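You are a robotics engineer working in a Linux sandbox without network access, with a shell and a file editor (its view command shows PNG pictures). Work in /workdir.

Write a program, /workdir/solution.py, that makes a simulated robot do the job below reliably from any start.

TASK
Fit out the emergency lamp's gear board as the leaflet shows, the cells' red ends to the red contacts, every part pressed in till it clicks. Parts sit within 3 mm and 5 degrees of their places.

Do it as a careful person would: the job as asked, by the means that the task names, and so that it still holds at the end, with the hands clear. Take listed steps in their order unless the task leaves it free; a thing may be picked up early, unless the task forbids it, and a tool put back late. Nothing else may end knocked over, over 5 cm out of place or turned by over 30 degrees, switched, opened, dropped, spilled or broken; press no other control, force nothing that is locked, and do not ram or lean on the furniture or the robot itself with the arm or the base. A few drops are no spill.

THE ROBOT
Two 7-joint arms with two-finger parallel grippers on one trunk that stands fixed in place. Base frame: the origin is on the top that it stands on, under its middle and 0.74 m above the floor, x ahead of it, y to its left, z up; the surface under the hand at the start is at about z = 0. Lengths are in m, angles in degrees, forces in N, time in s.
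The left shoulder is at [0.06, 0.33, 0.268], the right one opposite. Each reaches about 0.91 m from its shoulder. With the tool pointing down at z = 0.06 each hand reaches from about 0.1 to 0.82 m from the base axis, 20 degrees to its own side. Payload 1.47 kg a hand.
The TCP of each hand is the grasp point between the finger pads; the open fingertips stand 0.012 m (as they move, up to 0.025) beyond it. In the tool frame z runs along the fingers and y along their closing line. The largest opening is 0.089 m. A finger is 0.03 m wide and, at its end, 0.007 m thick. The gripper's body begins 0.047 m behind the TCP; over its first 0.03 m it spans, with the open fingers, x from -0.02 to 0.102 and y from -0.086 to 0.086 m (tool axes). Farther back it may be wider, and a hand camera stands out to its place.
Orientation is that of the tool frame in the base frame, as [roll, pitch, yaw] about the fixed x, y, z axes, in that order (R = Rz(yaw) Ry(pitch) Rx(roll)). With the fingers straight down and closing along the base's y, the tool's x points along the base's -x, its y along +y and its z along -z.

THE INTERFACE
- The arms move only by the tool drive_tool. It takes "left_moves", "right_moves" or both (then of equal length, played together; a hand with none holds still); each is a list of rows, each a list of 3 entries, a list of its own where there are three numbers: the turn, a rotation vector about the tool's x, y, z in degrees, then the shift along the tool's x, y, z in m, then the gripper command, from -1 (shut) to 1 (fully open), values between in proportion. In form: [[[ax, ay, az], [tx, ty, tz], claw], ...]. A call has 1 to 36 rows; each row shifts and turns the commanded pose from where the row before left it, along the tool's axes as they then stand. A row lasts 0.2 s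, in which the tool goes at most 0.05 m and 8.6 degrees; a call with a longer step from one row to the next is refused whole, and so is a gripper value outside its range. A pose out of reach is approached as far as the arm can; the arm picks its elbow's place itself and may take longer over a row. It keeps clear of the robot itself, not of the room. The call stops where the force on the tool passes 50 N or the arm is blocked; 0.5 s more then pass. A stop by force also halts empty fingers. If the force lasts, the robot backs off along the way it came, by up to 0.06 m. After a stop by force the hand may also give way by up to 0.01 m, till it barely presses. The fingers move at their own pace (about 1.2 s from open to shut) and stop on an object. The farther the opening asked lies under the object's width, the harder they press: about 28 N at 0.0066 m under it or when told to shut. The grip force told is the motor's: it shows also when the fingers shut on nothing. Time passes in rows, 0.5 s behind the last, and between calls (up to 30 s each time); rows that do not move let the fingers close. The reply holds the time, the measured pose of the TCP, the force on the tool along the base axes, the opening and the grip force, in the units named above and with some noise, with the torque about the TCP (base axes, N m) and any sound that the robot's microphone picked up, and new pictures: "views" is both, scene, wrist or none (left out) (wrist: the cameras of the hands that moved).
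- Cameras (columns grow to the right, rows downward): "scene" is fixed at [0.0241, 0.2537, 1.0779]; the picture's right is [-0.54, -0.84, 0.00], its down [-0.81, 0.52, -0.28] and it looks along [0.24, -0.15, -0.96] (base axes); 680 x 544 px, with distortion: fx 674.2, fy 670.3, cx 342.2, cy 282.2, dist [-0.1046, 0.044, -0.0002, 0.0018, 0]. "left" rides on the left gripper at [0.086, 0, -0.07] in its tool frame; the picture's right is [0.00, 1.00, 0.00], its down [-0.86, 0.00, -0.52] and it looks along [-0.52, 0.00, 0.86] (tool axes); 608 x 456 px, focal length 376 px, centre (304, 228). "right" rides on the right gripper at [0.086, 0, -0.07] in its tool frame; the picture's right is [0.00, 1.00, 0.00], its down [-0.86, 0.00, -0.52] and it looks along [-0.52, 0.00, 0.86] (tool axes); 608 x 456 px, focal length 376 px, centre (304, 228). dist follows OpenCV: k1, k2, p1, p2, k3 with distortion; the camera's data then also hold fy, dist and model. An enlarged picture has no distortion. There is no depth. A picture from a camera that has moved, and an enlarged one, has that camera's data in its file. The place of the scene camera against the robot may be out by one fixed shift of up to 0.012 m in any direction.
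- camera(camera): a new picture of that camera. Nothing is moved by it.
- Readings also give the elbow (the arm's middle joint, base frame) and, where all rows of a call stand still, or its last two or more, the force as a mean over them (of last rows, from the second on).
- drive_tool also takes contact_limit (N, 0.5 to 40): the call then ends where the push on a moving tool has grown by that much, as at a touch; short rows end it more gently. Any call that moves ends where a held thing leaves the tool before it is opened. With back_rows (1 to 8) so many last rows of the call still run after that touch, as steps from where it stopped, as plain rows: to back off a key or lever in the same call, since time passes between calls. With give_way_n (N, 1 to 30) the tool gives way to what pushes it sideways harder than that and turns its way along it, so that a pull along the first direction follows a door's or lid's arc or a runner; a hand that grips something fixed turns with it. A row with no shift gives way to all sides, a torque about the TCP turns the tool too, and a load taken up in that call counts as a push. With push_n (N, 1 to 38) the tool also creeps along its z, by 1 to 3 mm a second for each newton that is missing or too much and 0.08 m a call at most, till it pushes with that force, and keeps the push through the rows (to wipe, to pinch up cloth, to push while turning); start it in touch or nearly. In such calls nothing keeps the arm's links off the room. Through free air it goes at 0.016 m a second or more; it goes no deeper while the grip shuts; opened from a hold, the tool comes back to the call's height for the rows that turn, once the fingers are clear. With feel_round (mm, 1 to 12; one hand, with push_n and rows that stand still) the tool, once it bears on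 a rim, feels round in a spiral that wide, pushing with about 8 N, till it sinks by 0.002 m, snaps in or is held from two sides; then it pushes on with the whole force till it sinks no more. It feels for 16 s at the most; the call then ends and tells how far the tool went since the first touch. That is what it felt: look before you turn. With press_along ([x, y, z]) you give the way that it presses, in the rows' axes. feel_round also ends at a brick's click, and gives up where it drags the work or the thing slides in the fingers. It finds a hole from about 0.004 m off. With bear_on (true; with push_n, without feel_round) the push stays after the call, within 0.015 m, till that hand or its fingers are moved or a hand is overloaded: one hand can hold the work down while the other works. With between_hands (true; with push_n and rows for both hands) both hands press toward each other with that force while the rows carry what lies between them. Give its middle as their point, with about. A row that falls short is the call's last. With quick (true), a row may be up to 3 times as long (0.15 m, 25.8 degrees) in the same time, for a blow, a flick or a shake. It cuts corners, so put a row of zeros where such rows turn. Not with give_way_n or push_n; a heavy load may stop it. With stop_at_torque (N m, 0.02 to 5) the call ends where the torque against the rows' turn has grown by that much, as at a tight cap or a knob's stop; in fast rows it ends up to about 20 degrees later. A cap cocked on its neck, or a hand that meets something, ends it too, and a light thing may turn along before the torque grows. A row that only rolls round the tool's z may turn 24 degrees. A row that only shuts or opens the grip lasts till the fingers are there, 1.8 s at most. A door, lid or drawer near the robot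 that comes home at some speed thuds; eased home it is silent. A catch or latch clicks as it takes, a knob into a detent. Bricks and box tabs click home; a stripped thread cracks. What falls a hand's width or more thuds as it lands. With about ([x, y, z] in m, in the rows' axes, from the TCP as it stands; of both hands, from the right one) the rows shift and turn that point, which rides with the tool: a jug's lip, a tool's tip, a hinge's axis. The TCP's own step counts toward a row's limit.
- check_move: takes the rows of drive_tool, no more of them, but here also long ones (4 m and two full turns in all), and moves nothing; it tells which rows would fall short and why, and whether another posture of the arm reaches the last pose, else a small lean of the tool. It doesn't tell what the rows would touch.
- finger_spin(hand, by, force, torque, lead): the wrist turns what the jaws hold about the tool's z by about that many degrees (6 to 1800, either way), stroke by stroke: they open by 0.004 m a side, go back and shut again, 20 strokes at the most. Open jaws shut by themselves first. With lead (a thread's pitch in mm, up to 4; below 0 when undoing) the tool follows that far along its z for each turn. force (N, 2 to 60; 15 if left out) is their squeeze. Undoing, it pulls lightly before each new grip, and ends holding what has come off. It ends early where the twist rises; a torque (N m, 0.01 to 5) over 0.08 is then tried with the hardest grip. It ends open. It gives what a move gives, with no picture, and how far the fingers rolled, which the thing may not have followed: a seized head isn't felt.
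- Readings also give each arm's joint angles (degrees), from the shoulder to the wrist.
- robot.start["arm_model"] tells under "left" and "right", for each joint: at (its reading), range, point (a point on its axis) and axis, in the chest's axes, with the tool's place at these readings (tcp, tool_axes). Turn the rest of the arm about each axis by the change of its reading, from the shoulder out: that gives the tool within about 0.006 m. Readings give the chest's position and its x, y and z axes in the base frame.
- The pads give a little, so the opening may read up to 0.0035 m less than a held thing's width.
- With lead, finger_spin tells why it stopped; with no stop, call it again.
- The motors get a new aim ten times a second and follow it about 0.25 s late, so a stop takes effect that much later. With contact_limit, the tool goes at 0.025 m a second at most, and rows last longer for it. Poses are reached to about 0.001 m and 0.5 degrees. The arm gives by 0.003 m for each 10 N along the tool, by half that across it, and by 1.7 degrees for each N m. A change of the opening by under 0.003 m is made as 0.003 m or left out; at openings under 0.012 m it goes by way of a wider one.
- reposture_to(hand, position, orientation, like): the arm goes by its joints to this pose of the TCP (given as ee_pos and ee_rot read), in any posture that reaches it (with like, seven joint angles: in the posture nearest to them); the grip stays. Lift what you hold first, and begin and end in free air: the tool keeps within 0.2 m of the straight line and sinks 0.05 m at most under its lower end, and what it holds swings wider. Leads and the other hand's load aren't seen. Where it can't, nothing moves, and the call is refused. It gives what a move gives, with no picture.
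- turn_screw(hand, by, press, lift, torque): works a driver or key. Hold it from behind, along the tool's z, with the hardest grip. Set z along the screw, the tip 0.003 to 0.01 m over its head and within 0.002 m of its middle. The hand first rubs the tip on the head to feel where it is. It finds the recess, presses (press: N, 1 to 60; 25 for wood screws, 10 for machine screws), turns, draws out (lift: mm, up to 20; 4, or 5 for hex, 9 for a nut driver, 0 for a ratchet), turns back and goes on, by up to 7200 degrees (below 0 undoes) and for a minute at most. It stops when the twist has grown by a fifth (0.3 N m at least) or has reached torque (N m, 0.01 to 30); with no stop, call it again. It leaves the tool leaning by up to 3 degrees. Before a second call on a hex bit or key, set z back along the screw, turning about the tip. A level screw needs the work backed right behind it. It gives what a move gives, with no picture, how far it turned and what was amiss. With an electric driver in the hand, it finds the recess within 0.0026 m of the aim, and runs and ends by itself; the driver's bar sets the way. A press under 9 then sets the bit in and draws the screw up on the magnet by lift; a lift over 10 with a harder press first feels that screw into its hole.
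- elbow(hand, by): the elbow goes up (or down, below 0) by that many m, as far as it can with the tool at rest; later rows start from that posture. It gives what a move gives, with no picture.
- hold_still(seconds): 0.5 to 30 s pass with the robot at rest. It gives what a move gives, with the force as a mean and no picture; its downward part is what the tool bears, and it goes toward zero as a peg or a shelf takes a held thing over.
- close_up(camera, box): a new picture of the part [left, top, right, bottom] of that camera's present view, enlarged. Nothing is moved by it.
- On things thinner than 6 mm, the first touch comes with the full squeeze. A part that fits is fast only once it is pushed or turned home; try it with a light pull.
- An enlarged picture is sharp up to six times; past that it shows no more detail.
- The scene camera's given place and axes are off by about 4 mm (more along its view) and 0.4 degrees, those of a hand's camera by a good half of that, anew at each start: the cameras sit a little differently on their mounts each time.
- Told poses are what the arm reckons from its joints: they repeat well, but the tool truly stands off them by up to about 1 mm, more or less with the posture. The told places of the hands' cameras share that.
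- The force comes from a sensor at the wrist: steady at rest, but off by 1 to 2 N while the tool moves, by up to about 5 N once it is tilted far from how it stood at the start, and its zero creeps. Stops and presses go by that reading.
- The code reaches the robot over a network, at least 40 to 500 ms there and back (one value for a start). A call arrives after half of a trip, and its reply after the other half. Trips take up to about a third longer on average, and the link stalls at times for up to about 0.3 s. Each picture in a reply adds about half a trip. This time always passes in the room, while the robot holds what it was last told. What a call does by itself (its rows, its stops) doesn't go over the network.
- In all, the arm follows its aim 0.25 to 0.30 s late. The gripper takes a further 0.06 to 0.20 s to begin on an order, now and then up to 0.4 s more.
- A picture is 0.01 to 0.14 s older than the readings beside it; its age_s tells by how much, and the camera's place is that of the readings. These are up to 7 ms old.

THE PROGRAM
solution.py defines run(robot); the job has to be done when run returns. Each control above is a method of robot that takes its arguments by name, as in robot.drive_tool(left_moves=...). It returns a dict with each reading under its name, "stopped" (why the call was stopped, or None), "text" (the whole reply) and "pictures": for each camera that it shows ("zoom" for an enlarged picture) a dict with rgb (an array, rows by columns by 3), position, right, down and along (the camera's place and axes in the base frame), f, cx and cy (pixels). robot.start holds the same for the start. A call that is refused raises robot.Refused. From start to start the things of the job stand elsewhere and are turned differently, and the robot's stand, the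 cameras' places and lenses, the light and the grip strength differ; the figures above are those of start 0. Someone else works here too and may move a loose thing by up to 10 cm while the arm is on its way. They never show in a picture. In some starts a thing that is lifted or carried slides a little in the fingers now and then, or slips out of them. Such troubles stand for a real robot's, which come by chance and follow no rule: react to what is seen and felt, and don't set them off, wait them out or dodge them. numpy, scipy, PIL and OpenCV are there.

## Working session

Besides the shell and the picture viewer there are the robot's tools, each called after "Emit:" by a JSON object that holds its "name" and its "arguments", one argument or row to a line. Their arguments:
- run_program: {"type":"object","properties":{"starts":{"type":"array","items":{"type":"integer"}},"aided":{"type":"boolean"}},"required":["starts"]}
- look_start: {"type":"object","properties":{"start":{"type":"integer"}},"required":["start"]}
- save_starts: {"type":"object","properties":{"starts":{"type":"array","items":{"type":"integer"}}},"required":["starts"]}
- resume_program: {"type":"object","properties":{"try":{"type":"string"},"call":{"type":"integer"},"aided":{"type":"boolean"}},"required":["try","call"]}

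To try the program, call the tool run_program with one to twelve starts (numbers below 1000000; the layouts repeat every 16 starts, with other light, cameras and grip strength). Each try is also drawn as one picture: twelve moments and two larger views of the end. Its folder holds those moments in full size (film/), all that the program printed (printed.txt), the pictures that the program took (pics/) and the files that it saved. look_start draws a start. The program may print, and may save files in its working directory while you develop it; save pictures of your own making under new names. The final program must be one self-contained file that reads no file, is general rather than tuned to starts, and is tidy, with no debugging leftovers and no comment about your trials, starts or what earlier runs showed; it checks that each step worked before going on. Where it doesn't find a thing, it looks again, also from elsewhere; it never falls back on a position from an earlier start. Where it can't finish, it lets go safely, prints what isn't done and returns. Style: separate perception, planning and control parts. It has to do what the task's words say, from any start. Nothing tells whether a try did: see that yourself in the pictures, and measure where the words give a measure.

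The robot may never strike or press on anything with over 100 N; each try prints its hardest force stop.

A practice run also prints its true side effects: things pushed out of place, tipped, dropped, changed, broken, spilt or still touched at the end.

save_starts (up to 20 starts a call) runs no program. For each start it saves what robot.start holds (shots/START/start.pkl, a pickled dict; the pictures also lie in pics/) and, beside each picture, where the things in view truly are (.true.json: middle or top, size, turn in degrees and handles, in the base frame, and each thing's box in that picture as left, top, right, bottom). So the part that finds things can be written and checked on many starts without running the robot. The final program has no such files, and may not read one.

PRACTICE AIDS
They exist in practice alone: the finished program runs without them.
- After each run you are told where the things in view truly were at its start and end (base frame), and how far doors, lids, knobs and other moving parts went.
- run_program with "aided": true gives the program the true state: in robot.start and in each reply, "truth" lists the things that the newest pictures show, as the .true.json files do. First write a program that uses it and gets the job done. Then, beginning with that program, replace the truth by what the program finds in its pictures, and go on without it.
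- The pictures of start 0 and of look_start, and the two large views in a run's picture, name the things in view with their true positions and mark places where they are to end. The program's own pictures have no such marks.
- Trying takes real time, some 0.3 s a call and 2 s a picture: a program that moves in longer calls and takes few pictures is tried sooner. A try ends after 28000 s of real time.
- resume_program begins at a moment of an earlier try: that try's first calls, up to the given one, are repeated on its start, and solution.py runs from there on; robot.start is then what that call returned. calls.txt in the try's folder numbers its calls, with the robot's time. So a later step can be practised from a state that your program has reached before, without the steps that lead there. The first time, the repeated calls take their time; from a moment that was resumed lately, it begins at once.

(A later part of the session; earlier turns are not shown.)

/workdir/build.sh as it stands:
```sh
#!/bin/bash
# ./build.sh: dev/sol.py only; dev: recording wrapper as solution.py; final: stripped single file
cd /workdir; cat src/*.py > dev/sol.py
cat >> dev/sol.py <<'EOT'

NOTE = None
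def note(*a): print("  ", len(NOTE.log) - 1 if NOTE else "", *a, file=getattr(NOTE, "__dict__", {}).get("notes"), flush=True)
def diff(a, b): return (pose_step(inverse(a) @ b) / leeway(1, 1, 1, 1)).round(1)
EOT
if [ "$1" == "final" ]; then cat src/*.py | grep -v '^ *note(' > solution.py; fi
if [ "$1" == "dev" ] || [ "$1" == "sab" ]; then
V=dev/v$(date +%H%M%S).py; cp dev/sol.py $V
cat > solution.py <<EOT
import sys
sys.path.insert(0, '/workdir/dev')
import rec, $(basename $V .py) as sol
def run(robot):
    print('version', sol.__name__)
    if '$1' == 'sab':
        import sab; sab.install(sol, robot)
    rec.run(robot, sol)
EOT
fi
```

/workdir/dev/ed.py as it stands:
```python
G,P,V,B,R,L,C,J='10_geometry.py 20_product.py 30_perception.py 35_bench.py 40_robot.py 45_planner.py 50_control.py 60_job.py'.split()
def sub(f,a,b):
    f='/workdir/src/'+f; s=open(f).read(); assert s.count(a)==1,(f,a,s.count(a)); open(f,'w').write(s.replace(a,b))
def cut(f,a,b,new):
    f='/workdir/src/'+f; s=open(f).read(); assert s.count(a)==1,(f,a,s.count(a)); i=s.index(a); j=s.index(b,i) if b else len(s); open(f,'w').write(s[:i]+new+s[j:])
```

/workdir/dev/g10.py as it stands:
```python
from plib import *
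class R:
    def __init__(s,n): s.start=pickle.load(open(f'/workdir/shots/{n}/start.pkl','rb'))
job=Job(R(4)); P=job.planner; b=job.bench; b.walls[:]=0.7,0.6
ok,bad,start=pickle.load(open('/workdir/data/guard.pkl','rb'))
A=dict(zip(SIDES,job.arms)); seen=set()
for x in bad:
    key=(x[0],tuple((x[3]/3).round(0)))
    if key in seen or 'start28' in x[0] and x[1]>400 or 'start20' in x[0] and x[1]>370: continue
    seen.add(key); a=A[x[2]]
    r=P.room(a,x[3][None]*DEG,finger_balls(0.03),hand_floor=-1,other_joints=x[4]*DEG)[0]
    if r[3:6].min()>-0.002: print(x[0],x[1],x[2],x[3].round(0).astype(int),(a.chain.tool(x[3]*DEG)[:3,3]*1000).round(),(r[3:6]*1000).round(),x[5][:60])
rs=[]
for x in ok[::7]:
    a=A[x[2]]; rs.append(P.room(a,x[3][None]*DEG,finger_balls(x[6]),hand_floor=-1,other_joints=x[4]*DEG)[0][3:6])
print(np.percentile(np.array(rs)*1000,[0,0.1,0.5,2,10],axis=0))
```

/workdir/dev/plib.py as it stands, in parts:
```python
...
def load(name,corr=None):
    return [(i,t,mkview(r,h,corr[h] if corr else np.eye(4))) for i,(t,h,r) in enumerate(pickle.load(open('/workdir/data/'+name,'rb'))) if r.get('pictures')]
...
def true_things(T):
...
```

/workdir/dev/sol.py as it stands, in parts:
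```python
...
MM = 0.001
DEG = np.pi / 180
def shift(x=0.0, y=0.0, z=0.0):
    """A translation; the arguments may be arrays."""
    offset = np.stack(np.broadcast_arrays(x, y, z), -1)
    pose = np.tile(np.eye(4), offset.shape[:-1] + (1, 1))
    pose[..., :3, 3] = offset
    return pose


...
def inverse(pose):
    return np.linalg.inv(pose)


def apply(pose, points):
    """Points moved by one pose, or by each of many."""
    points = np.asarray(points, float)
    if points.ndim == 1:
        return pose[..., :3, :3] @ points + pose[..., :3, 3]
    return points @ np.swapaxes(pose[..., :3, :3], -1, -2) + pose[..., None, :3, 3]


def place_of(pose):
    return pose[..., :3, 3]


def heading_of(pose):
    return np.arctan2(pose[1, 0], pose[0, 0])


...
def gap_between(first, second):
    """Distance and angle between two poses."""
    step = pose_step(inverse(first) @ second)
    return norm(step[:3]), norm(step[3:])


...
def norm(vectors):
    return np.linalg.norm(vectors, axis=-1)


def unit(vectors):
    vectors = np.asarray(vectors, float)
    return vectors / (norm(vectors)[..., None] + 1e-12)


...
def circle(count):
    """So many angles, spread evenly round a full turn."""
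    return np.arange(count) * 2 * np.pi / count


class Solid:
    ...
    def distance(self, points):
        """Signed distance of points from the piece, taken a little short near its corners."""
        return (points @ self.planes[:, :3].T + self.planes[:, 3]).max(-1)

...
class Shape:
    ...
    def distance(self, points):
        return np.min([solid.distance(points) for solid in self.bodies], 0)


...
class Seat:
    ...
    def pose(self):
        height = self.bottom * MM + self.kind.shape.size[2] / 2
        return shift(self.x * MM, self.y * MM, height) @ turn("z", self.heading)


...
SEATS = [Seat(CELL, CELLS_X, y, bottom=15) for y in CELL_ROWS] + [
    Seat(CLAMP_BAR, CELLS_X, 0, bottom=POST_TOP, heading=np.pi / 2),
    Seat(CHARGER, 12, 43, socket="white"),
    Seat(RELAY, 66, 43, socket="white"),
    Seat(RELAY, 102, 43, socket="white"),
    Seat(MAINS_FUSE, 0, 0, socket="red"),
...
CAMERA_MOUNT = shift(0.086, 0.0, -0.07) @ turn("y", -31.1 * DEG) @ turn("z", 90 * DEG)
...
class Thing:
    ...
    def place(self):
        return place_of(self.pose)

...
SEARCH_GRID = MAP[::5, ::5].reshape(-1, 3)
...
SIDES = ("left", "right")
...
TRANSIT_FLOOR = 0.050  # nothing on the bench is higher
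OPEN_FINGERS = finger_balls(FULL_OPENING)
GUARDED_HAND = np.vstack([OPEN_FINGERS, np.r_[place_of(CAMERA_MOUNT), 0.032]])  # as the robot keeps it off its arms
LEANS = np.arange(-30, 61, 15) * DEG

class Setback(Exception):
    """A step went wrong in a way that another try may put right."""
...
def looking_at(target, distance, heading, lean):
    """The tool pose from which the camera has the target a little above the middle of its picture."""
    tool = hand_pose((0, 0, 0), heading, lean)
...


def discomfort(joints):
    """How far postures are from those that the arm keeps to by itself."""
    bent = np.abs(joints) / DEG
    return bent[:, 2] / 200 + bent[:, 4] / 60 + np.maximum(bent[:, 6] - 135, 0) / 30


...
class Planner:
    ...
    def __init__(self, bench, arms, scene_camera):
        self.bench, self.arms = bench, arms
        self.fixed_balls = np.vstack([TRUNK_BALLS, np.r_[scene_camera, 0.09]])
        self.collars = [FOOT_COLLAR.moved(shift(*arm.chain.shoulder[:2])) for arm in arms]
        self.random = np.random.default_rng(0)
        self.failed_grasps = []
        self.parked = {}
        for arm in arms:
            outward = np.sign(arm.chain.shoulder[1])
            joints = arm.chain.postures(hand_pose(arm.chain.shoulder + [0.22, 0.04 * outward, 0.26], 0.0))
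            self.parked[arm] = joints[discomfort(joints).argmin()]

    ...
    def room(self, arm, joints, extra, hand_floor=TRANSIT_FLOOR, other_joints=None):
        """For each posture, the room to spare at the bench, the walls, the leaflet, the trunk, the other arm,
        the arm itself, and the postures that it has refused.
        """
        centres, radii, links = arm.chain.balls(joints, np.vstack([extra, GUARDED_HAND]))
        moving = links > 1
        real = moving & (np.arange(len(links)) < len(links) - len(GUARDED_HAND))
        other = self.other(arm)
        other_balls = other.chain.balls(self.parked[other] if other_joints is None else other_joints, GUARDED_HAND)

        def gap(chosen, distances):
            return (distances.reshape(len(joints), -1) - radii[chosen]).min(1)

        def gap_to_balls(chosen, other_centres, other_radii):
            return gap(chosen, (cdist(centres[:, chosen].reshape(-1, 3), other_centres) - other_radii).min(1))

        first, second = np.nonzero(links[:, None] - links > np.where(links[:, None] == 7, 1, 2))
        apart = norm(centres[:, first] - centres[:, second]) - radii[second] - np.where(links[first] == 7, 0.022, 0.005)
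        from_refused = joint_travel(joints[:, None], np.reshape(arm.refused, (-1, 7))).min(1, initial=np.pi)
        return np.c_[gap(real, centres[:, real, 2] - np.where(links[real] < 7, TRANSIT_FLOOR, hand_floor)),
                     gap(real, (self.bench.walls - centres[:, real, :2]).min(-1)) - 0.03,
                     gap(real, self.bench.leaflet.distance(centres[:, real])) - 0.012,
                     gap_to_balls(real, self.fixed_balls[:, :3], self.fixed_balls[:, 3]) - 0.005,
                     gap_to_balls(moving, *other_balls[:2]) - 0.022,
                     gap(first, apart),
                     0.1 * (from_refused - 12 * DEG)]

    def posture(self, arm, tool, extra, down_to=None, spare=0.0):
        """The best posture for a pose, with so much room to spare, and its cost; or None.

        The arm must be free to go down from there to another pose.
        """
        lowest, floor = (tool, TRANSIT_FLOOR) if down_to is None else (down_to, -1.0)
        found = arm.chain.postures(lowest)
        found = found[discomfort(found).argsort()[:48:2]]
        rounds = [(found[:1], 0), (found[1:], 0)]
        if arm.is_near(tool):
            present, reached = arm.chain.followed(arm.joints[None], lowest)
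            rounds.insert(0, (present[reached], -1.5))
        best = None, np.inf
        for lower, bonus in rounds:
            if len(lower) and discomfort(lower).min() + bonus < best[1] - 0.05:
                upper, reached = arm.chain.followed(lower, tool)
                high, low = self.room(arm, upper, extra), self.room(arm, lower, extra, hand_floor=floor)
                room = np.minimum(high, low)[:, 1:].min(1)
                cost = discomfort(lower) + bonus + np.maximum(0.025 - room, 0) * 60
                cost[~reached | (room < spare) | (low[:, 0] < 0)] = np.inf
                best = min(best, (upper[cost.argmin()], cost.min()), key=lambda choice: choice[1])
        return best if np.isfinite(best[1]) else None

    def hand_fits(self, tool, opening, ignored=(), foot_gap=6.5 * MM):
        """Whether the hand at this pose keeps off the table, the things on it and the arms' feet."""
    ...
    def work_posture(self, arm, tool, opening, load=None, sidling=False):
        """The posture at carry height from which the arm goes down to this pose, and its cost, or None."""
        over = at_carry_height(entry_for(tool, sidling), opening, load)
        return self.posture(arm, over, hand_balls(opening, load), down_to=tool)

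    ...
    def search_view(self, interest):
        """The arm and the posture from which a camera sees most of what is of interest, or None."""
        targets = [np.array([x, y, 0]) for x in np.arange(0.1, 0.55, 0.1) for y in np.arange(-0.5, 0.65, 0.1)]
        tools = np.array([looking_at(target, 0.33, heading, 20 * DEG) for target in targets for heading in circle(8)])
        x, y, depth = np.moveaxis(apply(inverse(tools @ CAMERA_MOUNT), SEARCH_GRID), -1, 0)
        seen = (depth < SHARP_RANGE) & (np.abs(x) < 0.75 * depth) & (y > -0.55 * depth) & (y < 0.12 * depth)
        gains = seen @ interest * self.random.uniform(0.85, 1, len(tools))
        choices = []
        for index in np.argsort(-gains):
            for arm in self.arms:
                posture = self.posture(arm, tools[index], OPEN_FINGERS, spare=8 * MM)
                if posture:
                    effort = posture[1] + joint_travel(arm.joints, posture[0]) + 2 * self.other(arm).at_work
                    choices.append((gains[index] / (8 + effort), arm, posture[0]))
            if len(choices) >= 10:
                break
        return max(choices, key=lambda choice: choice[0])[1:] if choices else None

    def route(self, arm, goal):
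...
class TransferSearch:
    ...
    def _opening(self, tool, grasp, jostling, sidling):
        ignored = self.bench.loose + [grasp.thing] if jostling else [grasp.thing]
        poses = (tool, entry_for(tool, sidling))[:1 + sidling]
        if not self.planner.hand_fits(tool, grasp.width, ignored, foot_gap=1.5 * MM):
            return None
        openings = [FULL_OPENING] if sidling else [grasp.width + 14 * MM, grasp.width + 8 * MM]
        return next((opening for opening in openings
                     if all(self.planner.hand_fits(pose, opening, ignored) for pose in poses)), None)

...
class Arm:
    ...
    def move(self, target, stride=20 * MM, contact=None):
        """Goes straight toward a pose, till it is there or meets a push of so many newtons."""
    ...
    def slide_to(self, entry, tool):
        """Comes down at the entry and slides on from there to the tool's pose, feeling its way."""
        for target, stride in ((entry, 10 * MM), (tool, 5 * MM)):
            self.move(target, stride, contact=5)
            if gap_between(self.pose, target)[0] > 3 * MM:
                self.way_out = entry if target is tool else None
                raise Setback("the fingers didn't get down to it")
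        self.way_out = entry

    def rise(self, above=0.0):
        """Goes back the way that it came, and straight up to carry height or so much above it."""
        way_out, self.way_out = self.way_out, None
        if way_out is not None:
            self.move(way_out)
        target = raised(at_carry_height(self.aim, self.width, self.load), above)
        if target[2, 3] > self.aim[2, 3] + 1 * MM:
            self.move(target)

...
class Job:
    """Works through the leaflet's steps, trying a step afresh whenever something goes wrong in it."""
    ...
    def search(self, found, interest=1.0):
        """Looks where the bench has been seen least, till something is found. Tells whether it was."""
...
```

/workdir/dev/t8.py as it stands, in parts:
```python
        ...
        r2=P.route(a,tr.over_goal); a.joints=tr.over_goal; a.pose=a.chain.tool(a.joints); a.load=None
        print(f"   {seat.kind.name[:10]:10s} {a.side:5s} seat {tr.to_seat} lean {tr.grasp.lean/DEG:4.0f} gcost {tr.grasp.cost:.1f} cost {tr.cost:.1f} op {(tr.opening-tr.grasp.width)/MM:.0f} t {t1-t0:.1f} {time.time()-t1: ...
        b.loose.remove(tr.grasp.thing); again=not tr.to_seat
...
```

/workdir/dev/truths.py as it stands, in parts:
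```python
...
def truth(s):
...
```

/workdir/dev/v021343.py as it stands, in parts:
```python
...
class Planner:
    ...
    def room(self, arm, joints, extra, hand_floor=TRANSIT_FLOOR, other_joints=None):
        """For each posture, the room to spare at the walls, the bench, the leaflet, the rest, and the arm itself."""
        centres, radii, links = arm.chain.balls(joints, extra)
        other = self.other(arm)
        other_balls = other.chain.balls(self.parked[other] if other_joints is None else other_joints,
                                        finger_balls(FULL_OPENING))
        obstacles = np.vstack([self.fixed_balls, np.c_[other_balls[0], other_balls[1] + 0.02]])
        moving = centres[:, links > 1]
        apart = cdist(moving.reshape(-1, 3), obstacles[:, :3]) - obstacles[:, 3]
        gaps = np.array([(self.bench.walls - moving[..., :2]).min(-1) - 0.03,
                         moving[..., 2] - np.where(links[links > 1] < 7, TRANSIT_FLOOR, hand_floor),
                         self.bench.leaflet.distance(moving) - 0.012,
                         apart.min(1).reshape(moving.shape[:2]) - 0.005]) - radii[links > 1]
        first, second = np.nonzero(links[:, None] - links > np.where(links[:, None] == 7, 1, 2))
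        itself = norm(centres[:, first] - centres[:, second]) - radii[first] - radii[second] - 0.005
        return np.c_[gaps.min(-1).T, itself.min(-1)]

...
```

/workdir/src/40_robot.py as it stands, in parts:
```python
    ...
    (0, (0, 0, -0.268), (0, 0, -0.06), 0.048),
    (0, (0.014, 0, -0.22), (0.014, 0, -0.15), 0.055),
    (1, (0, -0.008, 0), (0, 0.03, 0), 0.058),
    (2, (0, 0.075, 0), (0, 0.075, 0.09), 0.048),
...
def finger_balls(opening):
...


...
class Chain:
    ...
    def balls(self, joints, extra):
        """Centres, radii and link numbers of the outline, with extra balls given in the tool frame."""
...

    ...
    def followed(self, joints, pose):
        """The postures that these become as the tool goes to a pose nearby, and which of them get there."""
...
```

```bash
cd /workdir/dev && cat > _e.py <<'EOF'
from ed import *
sub(R,"    (0, (0.014, 0, -0.22), (0.014, 0, -0.15), 0.055),\n","    (0, (0.014, 0, -0.22), (0.014, 0, -0.19), 0.054),\n    (0, (0.014, 0, -0.135), (0.014, 0, -0.135), 0.062),\n")
sub(L,"np.maximum(0.025 - room, 0) * 60\n","np.maximum(0.025 - room, 0) * 60 + np.maximum(-room, 0) * 400\n")
sub(L,"down_to=tool)","down_to=tool, spare=-6 * MM * sidling)")
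sub(L,"foot_gap=1.5 * MM","foot_gap=0.5 * MM")
sub(L,'''        gains = seen @ interest * self.random.uniform(0.85, 1, len(tools))
''','''        gains = seen @ interest / (1 + self.view_uses)
''')
cut(L,"        targets = [np.array([x, y, 0]) for x in","        seen = (depth <",'''        x, y, depth = np.moveaxis(apply(inverse(SEARCH_VIEWS @ CAMERA_MOUNT), SEARCH_GRID), -1, 0)
''')
sub(L,"self.posture(arm, tools[index], OPEN_FINGERS","self.posture(arm, SEARCH_VIEWS[index], OPEN_FINGERS")
sub(L,"choices.append((gains[index] / (8 + effort), arm, posture[0]))","choices.append((gains[index] / (8 + effort), index, arm, posture[0]))")
sub(L,'''        return max(choices, key=lambda choice: choice[0])[1:] if choices else None
''','''        if not choices:
            return None
        _, index, arm, joints = max(choices, key=lambda choice: choice[0])
        self.view_uses[index] += 1
        return arm, joints
''')
sub(L,"def discomfort(joints):",'''SEARCH_VIEWS = np.array([looking_at(np.array([x, y, 0]), 0.33, heading, 20 * DEG)
                         for x in np.arange(0.1, 0.55, 0.1) for y in np.arange(-0.5, 0.65, 0.1) for heading in circle(8)])


def discomfort(joints):''')
sub(L,"        self.failed_grasps = []\n","        self.failed_grasps, self.view_uses = [], np.zeros(len(SEARCH_VIEWS))\n")
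cut(C,"        for target, stride in ((entry, 10 * MM)","    def rise(self",'''        for target, stride, way_out in ((entry, 10 * MM, None), (tool, 5 * MM, entry)):
            self.way_out = way_out
            self.move(target, stride, contact=5)
            if gap_between(self.pose, target)[0] > 3 * MM:
                raise Setback("the fingers didn't get down to it")

''')
EOF
python _e.py; cd ..; ./build.sh; cd dev; python g11.py | grep -E "\-15|-30|60"; python g10.py; sed -i "s/if norm(place_of(tr.entry)-place_of(tr.grasp.pose))>0.01 else/if tr.opening>0.08 else/" t8.py; python t8.py 0 1 2 3 4 5 6 7 8 9 10 11 12 13 14 15 > /tmp/t8.txt; grep -E "NONE|SIDLE|False|Error" /tmp/t8.txt | cut -c1-200; grep -c "seat True" /tmp/t8.txt
```

```text
('left', -30, 'y') 47 [-44. -19.  -8.  -1.   0.]
('left', -15, 'y') 21 [-12.  -8.  -5.  -2.   5.]
('left', 15, 'y') 6 [-33. -31. -30. -24. -19.]
('left', 30, 'y') 45 [-44. -39. -28. -20. -15.]
('left', 45, 'y') 19 [-45. -23. -15.  -6.  -4.]
('left', 60, 'y') 16 [-16. -10.  -5.  -2.  -1.]
('right', -30, 'm') 8 [-20. -17.  -8.  -1.   1.]
('right', -30, 'y') 46 [-45. -21.  -8.  -2.   0.]
('right', -15, 'm') 11 [-15. -13. -12.  -6.  -1.]
('right', -15, 'y') 13 [-13. -10.  -7.  -6.  -3.]
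('right', 0, 'y') 8 [-42. -30. -29. -25. -25.]
('right', 30, 'm') 20 [-36. -19. -15.  -7.   3.]
('right', 60, 'm') 1 [-15. -15. -15. -15. -15.]
('right', 60, 'y') 15 [-12.  -9.  -4.  -2.  -1.]
[[ -0.5833 -45.9975 -26.7006]
 [ -0.4946 -38.1851  -2.4329]
 [  0.1362 -29.2184   4.5775]
 [ 15.6208   2.4989  23.502 ]
 [ 81.2958  63.2868  53.1691]]
   cell       right seat False lean    0 gcost 1.4 cost 4.8 op 14 t 3.5 0.1 routes 2 2 [78 65  1 38 -1 77 46] [ 73   1   0 140   0  39 -78] 
20Traceback (most recent call last):
  File "/workdir/dev/t8.py", line 28, in <module>
    a.aim=tr.goal@tr.grasp.hold; pa,tool,_=P.press_posture(a,apply(b.board.pose@seat.pose,[0,0,seat.kind.shape.size[2]/2]))
                                           ~~~~~~~~~~~~~~~^^^^^^^^^^^^^^^^^^^^^^^^^^^^^^^^^^^^^^^^^^^^^^^^^^^^^^^^^^^^^^^^^
  File "/workdir/dev/sol.py", line 1608, in press_posture
    raise Setback("no hand gets at its top")
sol.Setback: no hand gets at its top
```

```bash
cd /workdir/dev && tail -8 /tmp/t8.txt | cut -c1-200; python - <<'EOF'
from plib import *
from truths import truth
for n in range(16):
    T=true_things(truth(n)); B=[t for t in T if t.kind.is_board][0]
    S=np.array([place_of(B.pose@s.pose)[:2] for s in SEATS]); L=np.array([t.place[:2] for t in T if t is not B])
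    print(n,(B.place*1000).round()[:2],round(heading_of(B.pose)/DEG),'seats to feet',[int(norm(S-f).min()*1000) for f in ([.06,.33],[.06,-.33],[0,0])],'loose',[int(norm(L-f).min()*1000) for f in ([.06,.33],[.06,-.33],[0,0])],'max x',int(S[:,0].max()*1000),int(L[:,0].max()*1000))
EOF
```

```text
   cell       right seat True lean    0 gcost 1.7 cost 3.8 op 14 t 1.6 0.0 routes 1 1 [ 49  12   0 126   0  42 -36] [ 85 -11  -6 153  -2  37  -5] 
   cell       right seat True lean    0 gcost 1.7 cost 3.3 op 14 t 1.1 0.0 routes 1 1 [62 47  2 70 -1 63 68] [ 86  -8 -17 151  -4  37 -13] 
   cell       left  seat True lean    0 gcost 0.5 cost 2.0 op 14 t 0.1 0.1 routes 1 2 [-14  -6   2 149   0  37  42] [ 70 -16   3 158   1  38 -22] 
   clamp bar  left  seat True lean    0 gcost 0.5 cost 2.7 op 14 t 0.1 0.0 routes 1 1 [ -61  -26   43  161   27   42 -103] [  71  -16    2  158    1   38 -112] 
   charger mo right seat True lean    0 gcost 0.5 cost 1.7 op 14 t 0.1 0.0 routes 1 1 [ 14 -17  -4 159  -2  38 -75] [ 85   8  -2 131   0  40  -4] 
   relay      left  seat True lean  -15 gcost 1.5 cost 3.9 op 14 t 0.9 0.0 routes 1 1 [ 39  23  17 114   5  31 136] [ 41 -47  40 171  24  66 -40] 
      press left 15.0 0.0
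   relay      left  seat True lean  -30 gcost 2.5 cost 3.1 op 14 t 1.2 0.0 routes 1 1 [ 46  33  23 108  11  15 138] [ 33 -39  48 165  15  73 -35] 
0 [282. 155.] -32 seats to feet [206, 486, 262] loose [140, 183, 236] max x 391 527
1 [160. 103.] 86 seats to feet [138, 365, 127] loose [166, 172, 283] max x 209 417
2 [214.  65.] 135 seats to feet [202, 369, 154] loose [260, 158, 305] max x 288 483
3 [278. -71.] 116 seats to feet [354, 285, 194] loose [124, 166, 97] max x 338 423
4 [341.  61.] -89 seats to feet [315, 378, 299] loose [87, 138, 162] max x 385 463
5 [258. -61.] 82 seats to feet [330, 253, 221] loose [158, 118, 250] max x 314 477
6 [327. 125.] -100 seats to feet [279, 421, 270] loose [164, 211, 209] max x 370 417
7 [337. -28.] -10 seats to feet [377, 346, 261] loose [145, 168, 162] max x 444 389
8 [277.  41.] -106 seats to feet [294, 325, 212] loose [133, 174, 143] max x 327 474
9 [209.  81.] -172 seats to feet [224, 358, 116] loose [415, 150, 329] max x 287 482
10 [203.  -7.] 96 seats to feet [256, 272, 158] loose [180, 122, 308] max x 245 473
11 [172. -81.] 94 seats to feet [318, 192, 123] loose [197, 148, 309] max x 214 433
12 [204. -56.] 64 seats to feet [313, 234, 172] loose [91, 166, 284] max x 285 410
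13 [298.  40.] 103 seats to feet [264, 366, 256] loose [122, 133, 236] max x 345 460
14 [380.  31.] -96 seats to feet [370, 379, 332] loose [143, 195, 177] max x 421 471
15 [199. 157.] 7 seats to feet [163, 452, 173] loose [224, 249, 277] max x 300 427
```

```bash
cd /workdir/dev && cat > _e.py <<'EOF'
from ed import *
sub(L,"GUARDED_HAND = np.vstack([OPEN_FINGERS, np.r_[place_of(CAMERA_MOUNT), 0.032]])  # as the robot keeps it off its arms\n","CAMERA_GUARD = np.r_[place_of(CAMERA_MOUNT), 0.032]  # the ball that the robot keeps off its own arms\n")
sub(L,"np.vstack([extra, GUARDED_HAND]))","np.vstack([extra, CAMERA_GUARD]))")
sub(L,"len(links) - len(GUARDED_HAND))","len(links) - 1)")
sub(L,"other.chain.balls(self.parked[other] if other_joints is None else other_joints, GUARDED_HAND)","other.chain.balls(self.parked[other] if other_joints is None else other_joints,\n                                        np.vstack([OPEN_FINGERS, CAMERA_GUARD]))")
EOF
python _e.py; cd ..; ./build.sh; cd dev; cat >> g11.py <<'EOF'
print()
rows=[]
for f in sorted(glob.glob('/workdir/runs/02[45]_start12/probe.pkl')):
    for side,j,oj,a,c,t in pickle.load(open(f,'rb')):
        m=re.search(r'row (\d): ([^;]*); short by ([\d.]+)',t)
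        if not m or m.group(1)!='2' or m.group(2)[-1] not in 'ym' or side!='right': continue
        az=np.degrees(np.arctan2(*(a[:2,3]-foot)[::-1]))
        lean=np.degrees(np.arcsin(a[2,0])); hd=np.degrees(np.arctan2(a[1,0],a[0,0]))
        lim=shift(*unit(place_of(a)-place_of(c))*float(m.group(3)))@c; arm=A[side]; q=np.array(j)[None]
        if np.abs(q).max()>7: q=q*DEG; oj=np.array(oj)*DEG
        for p in (a,lim,lim): q,ok=arm.chain.followed(q,p)
        C,r,l=arm.chain.balls(q[0],np.vstack([finger_balls(0.03),CAMERA_GUARD])); C2,r2,l2=A['left'].chain.balls(np.array(oj),OPEN_FINGERS)
        D=cdist(C,C2)-r[:,None]-r2-0.022; D[l<2]=9; i,k=np.unravel_index(D.argmin(),D.shape)
        rows.append((l[i],i,l2[k],k,D.min()*1000,round(lean),round((hd-az+180)%360-180),round(a[2,3]*1000)))
g=collections.defaultdict(list)
for r in rows: g[r[:4]].append(r[4])
for k,v in sorted(g.items()): print([int(x) for x in k],(np.vstack([arm.chain.link_balls,finger_balls(0.03),CAMERA_GUARD])[k[1]]*1000).round(),(A['left'].chain.link_balls[k[3]]*1000).round(),len(v),np.percentile(v,[0,50,100]).round())
EOF
python g11.py; python g10.py
```

```text
('left', -30, 'y') 47 [-22.  -8.  -2.  -0.   7.]
('left', -15, 'y') 21 [-11.  -7.  -3.  -2.   6.]
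('left', 0, 'y') 1 [-24. -24. -24. -24. -24.]
('left', 15, 'y') 6 [-33. -31. -30. -24. -19.]
('left', 30, 'y') 45 [-41. -36. -20. -17.   9.]
('left', 45, 'y') 19 [-45. -23. -15.  -6.  -4.]
('left', 60, 'y') 16 [-16. -10.  -5.  -2.  -1.]
('right', -30, 'm') 8 [-12. -10.  -7.  -1.   1.]
('right', -30, 'y') 46 [-22.  -8.  -5.  -1.   4.]
('right', -15, 'm') 11 [-15. -13. -12.  -6.  -1.]
('right', -15, 'y') 13 [-12.  -8.  -6.  -4.  -3.]
('right', 0, 'm') 40 [-31. -19. -18. -16.  -4.]
('right', 0, 'y') 8 [-33. -29. -22. -13.  -6.]
('right', 15, 'm') 3 [-25. -24. -23. -23. -23.]
('right', 15, 'y') 9 [-39. -37. -35. -35. -34.]
('right', 30, 'm') 20 [-36. -17. -14.  -4.   3.]
('right', 30, 'y') 22 [-46. -42. -33.  -8.   4.]
('right', 45, 'm') 3 [-21. -19. -17. -17. -17.]
('right', 45, 'y') 17 [-45. -32. -18. -10.  -4.]
('right', 60, 'm') 1 [-15. -15. -15. -15. -15.]
('right', 60, 'y') 15 [-12.  -9.  -4.  -2.  -1.]

[6, 39, 2, 11] [-76.   0.  13.  44.] [  0. -75.   0.  48.] 24 [-20. -16.  -2.]
[6, 40, 1, 10] [-76.   0.  47.  44.] [  0. -30.   0.  58.] 3 [-8. -7. -6.]
[6, 40, 2, 11] [-76.   0.  47.  44.] [  0. -75.   0.  48.] 2 [-15. -14. -14.]
[6, 41, 2, 11] [-76.   0.  80.  44.] [  0. -75.   0.  48.] 27 [-20. -14.   2.]
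[7, 42, 0, 8] [   0.  -12. -115.   42.] [  14.   -0. -135.   62.] 6 [-17. -11.  -6.]
[7, 43, 0, 8] [   0.   12. -115.   42.] [  14.   -0. -135.   62.] 4 [-8. -1.  3.]
[7, 43, 2, 11] [   0.   12. -115.   42.] [  0. -75.   0.  48.] 2 [-3. -1.  1.]
[7, 44, 0, 8] [  0. -25. -75.  28.] [  14.   -0. -135.   62.] 2 [-6. -5. -4.]
[7, 46, 0, 8] [  0.  25. -75.  28.] [  14.   -0. -135.   62.] 1 [-4. -4. -4.]
[7, 51, 0, 6] [  0. -18.  11.  16.] [  14.   -0. -220.   54.] 13 [-9. -7. -0.]
[7, 51, 0, 7] [  0. -18.  11.  16.] [  14.   -0. -190.   54.] 11 [-3. -1.  0.]
[7, 51, 0, 8] [  0. -18.  11.  16.] [  14.   -0. -135.   62.] 2 [-8. -6. -4.]
[7, 52, 0, 8] [  0. -23. -13.  17.] [  14.   -0. -135.   62.] 1 [-4. -4. -4.]
[7, 53, 0, 7] [  0. -35. -43.  23.] [  14.   -0. -190.   54.] 5 [-6.  3.  8.]
[7, 53, 0, 8] [  0. -35. -43.  23.] [  14.   -0. -135.   62.] 9 [-22. -13.  -7.]
[7, 54, 0, 6] [ 0. 18. 11. 16.] [  14.   -0. -220.   54.] 11 [-9. -7. -2.]
[7, 54, 0, 7] [ 0. 18. 11. 16.] [  14.   -0. -190.   54.] 8 [-3. -1. -1.]
[7, 54, 0, 8] [ 0. 18. 11. 16.] [  14.   -0. -135.   62.] 2 [-9. -9. -8.]
[7, 56, 0, 7] [  0.  35. -43.  23.] [  14.   -0. -190.   54.] 5 [-9.  3.  4.]
[7, 56, 0, 8] [  0.  35. -43.  23.] [  14.   -0. -135.   62.] 6 [-18. -15.  -6.]
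[7, 57, 0, 5] [ 86.   0. -70.  32.] [  0.  -0. -60.  48.] 4 [-22. -20.  -6.]
[7, 57, 0, 8] [ 86.   0. -70.  32.] [  14.   -0. -135.   62.] 57 [-46. -31.  -4.]
[7, 57, 1, 10] [ 86.   0. -70.  32.] [  0. -30.   0.  58.] 2 [-16. -13. -10.]
[7, 57, 2, 11] [ 86.   0. -70.  32.] [  0. -75.   0.  48.] 9 [-21. -16. -11.]
023_start4 201 right [ -18  -72   -8  163   11   95 -110] [ 200. -326.  233.] [159. 365.   0.] refused it found no way there; nothing moved
023_start7 63 right [66 51 14 71  5 84 30] [152. 217.  53.] [169.   0.  54.] w 11 (row 11: the arm would meet the robot's body; short by 
023_start7 71 right [67 42 12 87  0 64 32] [164. 228.  43.] [178.   1.  54.] w 12 (row 12: the arm would meet the robot's body; short by 
026_start8 425 left [-58 -78  13 166  -7  87  80] [118. 482. 233.] [  9. 235.  20.] refused it found no way there; nothing moved
[[ -0.5833 -31.6701 -18.9181]
 [ -0.4946 -12.8137   1.2571]
 [  0.1362  -6.5766   5.0355]
 [ 15.6208   9.2241  24.1217]
 [ 81.2958  63.749   53.1747]]
```

```bash
cd /workdir/dev && cat > g12.py <<'EOF'
from plib import *
import glob,re,collections,sol
from scipy.optimize import minimize
class R:
    def __init__(s,n): s.start=pickle.load(open(f'/workdir/shots/{n}/start.pkl','rb'))
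job=Job(R(12)); P=job.planner; A=dict(zip(SIDES,job.arms)); foot=np.array([0.06,0.33])
cases=[]
for f in sorted(glob.glob('/workdir/runs/02[45]_start12/probe.pkl')):
    for side,j,oj,a,c,t in pickle.load(open(f,'rb')):
        m=re.search(r'row (\d): ([^;]*); short by ([\d.]+)',t)
        if not m or m.group(1)!='2' or m.group(2)[-1]!='y': continue
        if round(np.degrees(np.arctan2(*(a[:2,3]-foot)[::-1])))==-61: continue
        lim=shift(*unit(place_of(a)-place_of(c))*float(m.group(3)))@c; arm=A[side]; q=np.array(j)[None]
        if np.abs(q).max()>7: q=q*DEG
        for p in (a,lim,lim): q,ok=arm.chain.followed(q,p)
        if abs(q[0,3])<174*DEG: cases.append((side,q[0],0.03,'probe'))
ok,bad,start=pickle.load(open('/workdir/data/guard.pkl','rb'))
for x in bad:
    if "robot's body" in x[5] and abs(x[3][3])<174 and not ('start28' in x[0] or 'start20' in x[0]) and (not cases or np.abs(cases[-1][1]-x[3]*DEG).max()>0.03): cases.append((x[2],x[3]*DEG,x[6],x[0]+' %d'%x[1]))
def pts(side,q,w):
    C,r,l=A[side].chain.balls(q,np.vstack([finger_balls(w),CAMERA_GUARD])); return C[l>=6],r[l>=6]
zs=np.array([48,78,108,138,170,208])*MM
def gaps(C,r,off):
    f=foot*[1,np.sign(C[-2,1])]
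    return cdist(C,np.c_[f[0]+off,np.full(6,f[1]),zs])-r[:,None]-0.022
off=np.array([14,14,14,14,7,0])*MM
G=np.array([gaps(*pts(*c[:3]),off) for c in cases])/MM
H=[gaps(*pts(x[2],x[3]*DEG,x[6]),off)/MM for x in ok[::3]]; H=np.array([h for h in H if h.min()<75]); print(G.shape,H.shape)
def room(G,x):
    D=G-x[:6]; D[:,-1]+=32-x[6]; return D.reshape(len(D),-1).min(1)
def cost(x): r=room(G,x); return (np.maximum(r,0)**2).sum()*2-r.sum()*0.3+((x[:6]-54)**2).sum()*0.05
s=minimize(cost,np.r_[np.full(6,56.),25],method='Powell'); x=s.x; print(x.round(1))
for x in (s.x,np.r_[55,56,56,56,52,48,26]):
    r=room(G,x); print(np.percentile(r,[0,10,50,90,100]).round(),np.percentile(room(H,x),[0,1,10,50]).round())
    for c,rr,g in zip(cases,r,G):
        if c[3]!='probe' or rr>3: D=g-x[:6]; D[-1]+=32-x[6]; print('  ',c[3],c[0],round(rr),c[2],np.unravel_index(D.argmin(),D.shape)[0].item(),np.unravel_index(D.argmin(),D.shape)[1].item(),(c[1]/DEG).round())
EOF
python g12.py
```

```text
(214, 23, 6) (128, 23, 6)
[  53.6   57.4   49.9   40.1   43.4   56.8 -161.2]
[-16. -12.  -6.  -1.   4.] [-14. -10.   0.  15.]
   probe right 4 0.03 18 1 [128.  37. -42. 128.   9.   3.  43.]
   probe right 3 0.03 16 0 [63. 50. 18. 80.  1. 52. 87.]
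   023_start3 100 right -14 0.0319 18 1 [66. 56. 14. 62.  6. 86. 37.]
   023_start7 63 right -2 0.032 18 1 [66. 51. 14. 71.  5. 84. 30.]
   023_start7 71 right -2 0.032 18 1 [67. 42. 12. 87.  0. 64. 32.]
   023_start7 87 right -7 0.032 18 1 [65. 52. 15. 70.  4. 85. 32.]
   023_start7 95 right -7 0.032 18 1 [67. 43. 13. 85. -1. 66. 33.]
   023_start7 104 right -8 0.032 21 1 [  64.   42.   17.   86.   -3.   66. -145.]
   023_start7 112 right -7 0.032 21 1 [  63.   44.   18.   84.   -4.   67. -145.]
   023_start7 120 right -6 0.032 21 1 [  62.   45.   20.   82.   -6.   68. -144.]
   023_start7 129 right -7 0.032 18 1 [68. 44. 11. 83.  1. 68. 32.]
   026_start0 32 right 0 0.0179 15 3 [ 75.  32.   0.  97.  -4.  53. -70.]
[-34. -26.  -7.  -2.   6.] [-22. -21.  -6.  10.]
   probe right 6 0.03 18 1 [128.  37. -42. 128.   9.   3.  43.]
   023_start3 100 right -14 0.0319 18 2 [66. 56. 14. 62.  6. 86. 37.]
   023_start7 63 right -1 0.032 18 1 [66. 51. 14. 71.  5. 84. 30.]
   023_start7 71 right -1 0.032 18 1 [67. 42. 12. 87.  0. 64. 32.]
   023_start7 87 right -6 0.032 18 2 [65. 52. 15. 70.  4. 85. 32.]
   023_start7 95 right -6 0.032 18 2 [67. 43. 13. 85. -1. 66. 33.]
   023_start7 104 right -7 0.032 21 2 [  64.   42.   17.   86.   -3.   66. -145.]
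   023_start7 112 right -6 0.032 21 2 [  63.   44.   18.   84.   -4.   67. -145.]
   023_start7 120 right -4 0.032 21 2 [  62.   45.   20.   82.   -6.   68. -144.]
   023_start7 129 right -6 0.032 18 2 [68. 44. 11. 83.  1. 68. 32.]
   026_start0 32 right -22 0.0179 22 3 [ 75.  32.   0.  97.  -4.  53. -70.]
```

```bash
cd /workdir/dev && cat > _e.py <<'EOF'
from ed import *
sub(R,"    (0, (0.014, 0, -0.22), (0.014, 0, -0.19), 0.054),\n    (0, (0.014, 0, -0.135), (0.014, 0, -0.135), 0.062),\n","    (0, (0.014, 0, -0.22), (0.014, 0, -0.22), 0.054),\n    (0, (0.014, 0, -0.187), (0.014, 0, -0.187), 0.060),\n    (0, (0.008, 0, -0.14), (0.008, 0, -0.14), 0.052),\n")
sub(L,"CAMERA_GUARD = np.r_[place_of(CAMERA_MOUNT), 0.032]  # the ball that the robot keeps off its own arms\n","")
cut(L,"        centres, radii, links = arm.chain.balls(joints, np.vstack([extra, CAMERA_GUARD]))","        def gap(chosen",'''        centres, radii, links = arm.chain.balls(joints, extra)
        moving, other = links > 1, self.other(arm)
        other_balls = other.chain.balls(self.parked[other] if other_joints is None else other_joints, OPEN_FINGERS)

''')
cut(L,"        return np.c_[gap(real, centres[:, real, 2]","                     gap_to_balls(moving, *other_balls",'''        return np.c_[gap(moving, centres[:, moving, 2] - np.where(links[moving] < 7, TRANSIT_FLOOR, hand_floor)),
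                     gap(moving, (self.bench.walls - centres[:, moving, :2]).min(-1)) - 0.03,
                     gap(moving, self.bench.leaflet.distance(centres[:, moving])) - 0.012,
                     gap_to_balls(moving, self.fixed_balls[:, :3], self.fixed_balls[:, 3]) - 0.005,
''')
EOF
python _e.py; cd ..; ./build.sh; cd dev; sed -i '/^print()$/,$d' g11.py; sed -i 's/finger_balls(0.03),hand_floor=-1,other_joints=x\[4\]/finger_balls(0.0888 if "refused" in x[5] else x[6]),hand_floor=-1,other_joints=x[4]/' g10.py; python g11.py; python g10.py
```

```text
('left', -30, 'y') 47 [-14.  -8.  -6.  -3.   5.]
('left', -15, 'y') 21 [-11.  -8.  -7.  -3.   7.]
('left', 0, 'y') 1 [-0. -0. -0. -0. -0.]
('left', 15, 'y') 6 [-9. -2. -1. -0.  2.]
('left', 30, 'y') 45 [-17. -10.  -7.  -4.   5.]
('left', 45, 'y') 19 [-14. -10.  -7.  -4.   0.]
('left', 60, 'y') 16 [-14. -10.  -8.  -5.  -2.]
('right', -30, 'm') 8 [-12. -10.  -7.  -6.  -0.]
('right', -30, 'y') 46 [-15.  -8.  -7.  -3.  -0.]
('right', -15, 'm') 11 [-15. -13. -12.  -9.  -1.]
('right', -15, 'y') 13 [-15.  -9.  -8.  -7.   1.]
('right', 0, 'm') 40 [-20. -19. -17. -13.  -3.]
('right', 0, 'y') 8 [-19. -18. -15. -12.  -6.]
('right', 15, 'm') 3 [-7. -6. -6. -3. -1.]
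('right', 15, 'y') 9 [-16. -14.  -8.  -5.  -3.]
('right', 30, 'm') 20 [-13.  -8.  -7.   0.   7.]
('right', 30, 'y') 22 [-18. -14. -11.  -3.   1.]
('right', 45, 'm') 3 [-10.  -9.  -8.  -7.  -6.]
('right', 45, 'y') 17 [-16. -10.  -7.  -2.  -1.]
('right', 60, 'm') 1 [-14. -14. -14. -14. -14.]
('right', 60, 'y') 15 [-14.  -9.  -9.  -5.  -2.]
027_start20 357 left [105  56 -85 150  31 100 135] [161. 310.  94.] [ 77. 220.   4.] refused it found no way there; nothing moved
027_start20 359 left [106  71 -85 149  36 108 125] [161. 310.  94.] [ 36. 180.   4.] refused it found no way there; nothing moved
027_start20 360 left [103  35 -84 152  20  91 151] [161. 310.  94.] [157. 316.   4.] refused it found no way there; nothing moved
027_start20 362 left [107  86 -85 147  40 116 115] [161. 310.  94.] [  4. 168.   4.] refused it found no way there; nothing moved
027_start20 370 left [102  23 -85 152  14  88 161] [161. 309.  94.] [207. 378.   5.] refused it found no way there; nothing moved
[[-0.5833 -4.9529 -2.875 ]
 [-0.4946 -2.4651  3.5825]
 [ 0.1362  4.1186  9.2095]
 [15.6208 18.8142 24.3229]
 [81.2958 68.3004 53.1747]]
```

```bash
cd /workdir/dev; python t8.py 0 1 2 3 4 5 6 7 > /tmp/t8.txt & python t8.py 8 9 10 11 12 13 14 15 > /tmp/t8b.txt; wait; cat /tmp/t8b.txt >> /tmp/t8.txt; grep -E "^start|NONE|SIDLE|False|Error|press" /tmp/t8.txt | sed 's/^\(start [0-9]*\).*/\1/' | cut -c1-200; grep -c "seat True" /tmp/t8.txt
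```

```text
start 0
start 1
      press right 15.0 0.0
      press right 30.0 -29.99999999999999
      press left 15.0 0.0
      press left 15.0 0.0
start 2
start 3
   cell       right seat False lean  -15 gcost 3.8 cost 7.3 op 14 t 4.4 0.0 routes 1 1 [ 56  23  24 117   4  31 128] [ 42  27  11 103   1  64  22] 
start 4
   button cap right seat False lean  -15 gcost 4.6 cost 8.1 op 73 t 3.1 0.0 routes 1 2 [58 42 22 86  0 52 98] [ 65  17   2 116   1  62   6] SIDLE [158. 308.  31.] 0.1
start 5
start 6
start 7
   cell       right seat False lean  -15 gcost 3.5 cost 5.5 op 14 t 4.5 0.0 routes 1 1 [ 49  26  28 115   2  35 118] [44 30 11 98  0 66 24] 
start 8
start 9
start 10
start 11
start 12
   button cap right seat True lean  -30 gcost 4.6 cost 6.8 op 73 t 3.4 0.1 routes 1 2 [ 31  31  49 125   2  14 126] [ 33  22  26 113   3  74  24] SIDLE [119. 257.  32.] 0.094
start 13
start 14
start 15
   cell       left  seat False lean    0 gcost 0.5 cost 6.3 op 14 t 9.9 0.0 routes 1 1 [-19  -3   1 145   0  38 -98] [  48    3   -2  138    0   39 -104] 
      press left 15.0 -29.99999999999999
202
```

```bash
cd /workdir/dev && cat > _e.py <<'EOF'
from ed import *
sub(L,'''        if not self.planner.hand_fits(tool, grasp.width, ignored, foot_gap=0.5 * MM):
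            return None
''','''        if sidling and abs(grasp.lean) < 25 * DEG or not self.planner.hand_fits(tool, grasp.width, ignored, 0.5 * MM):
            return None
''')
EOF
python _e.py; cd ..; ./build.sh dev; cd dev; python t8.py 4 | grep -A2 -E "NONE|SIDLE" | cut -c1-200; cd ..; cat >> solution.py <<'EOF'
sol.SEATS[:] = [sol.SEATS[9]] + sol.SEATS[:9] + sol.SEATS[10:]
_old = sol.Job.do_step
sol.Job.do_step = lambda job, seat: seat.kind is sol.BUTTON_CAP and _old(job, seat)
EOF
```

```text
   button cap right seat False lean   60 gcost 6.1 cost 9.0 op 73 t 3.3 0.0 routes 1 1 [ 21  71  62  86   3  52 -99] [ -11   48   58  114    5   80 -130] SIDLE [157. 308.  29.] 0.099
      staged [0.225 0.    0.007]
   button cap left  seat True lean    0 gcost 1.3 cost 2.1 op 14 t 0.4 0.0 routes 1 1 [ 60  -6   4 148   1  37   3] [ 50  10   2 129  -1  41  -6] 
```

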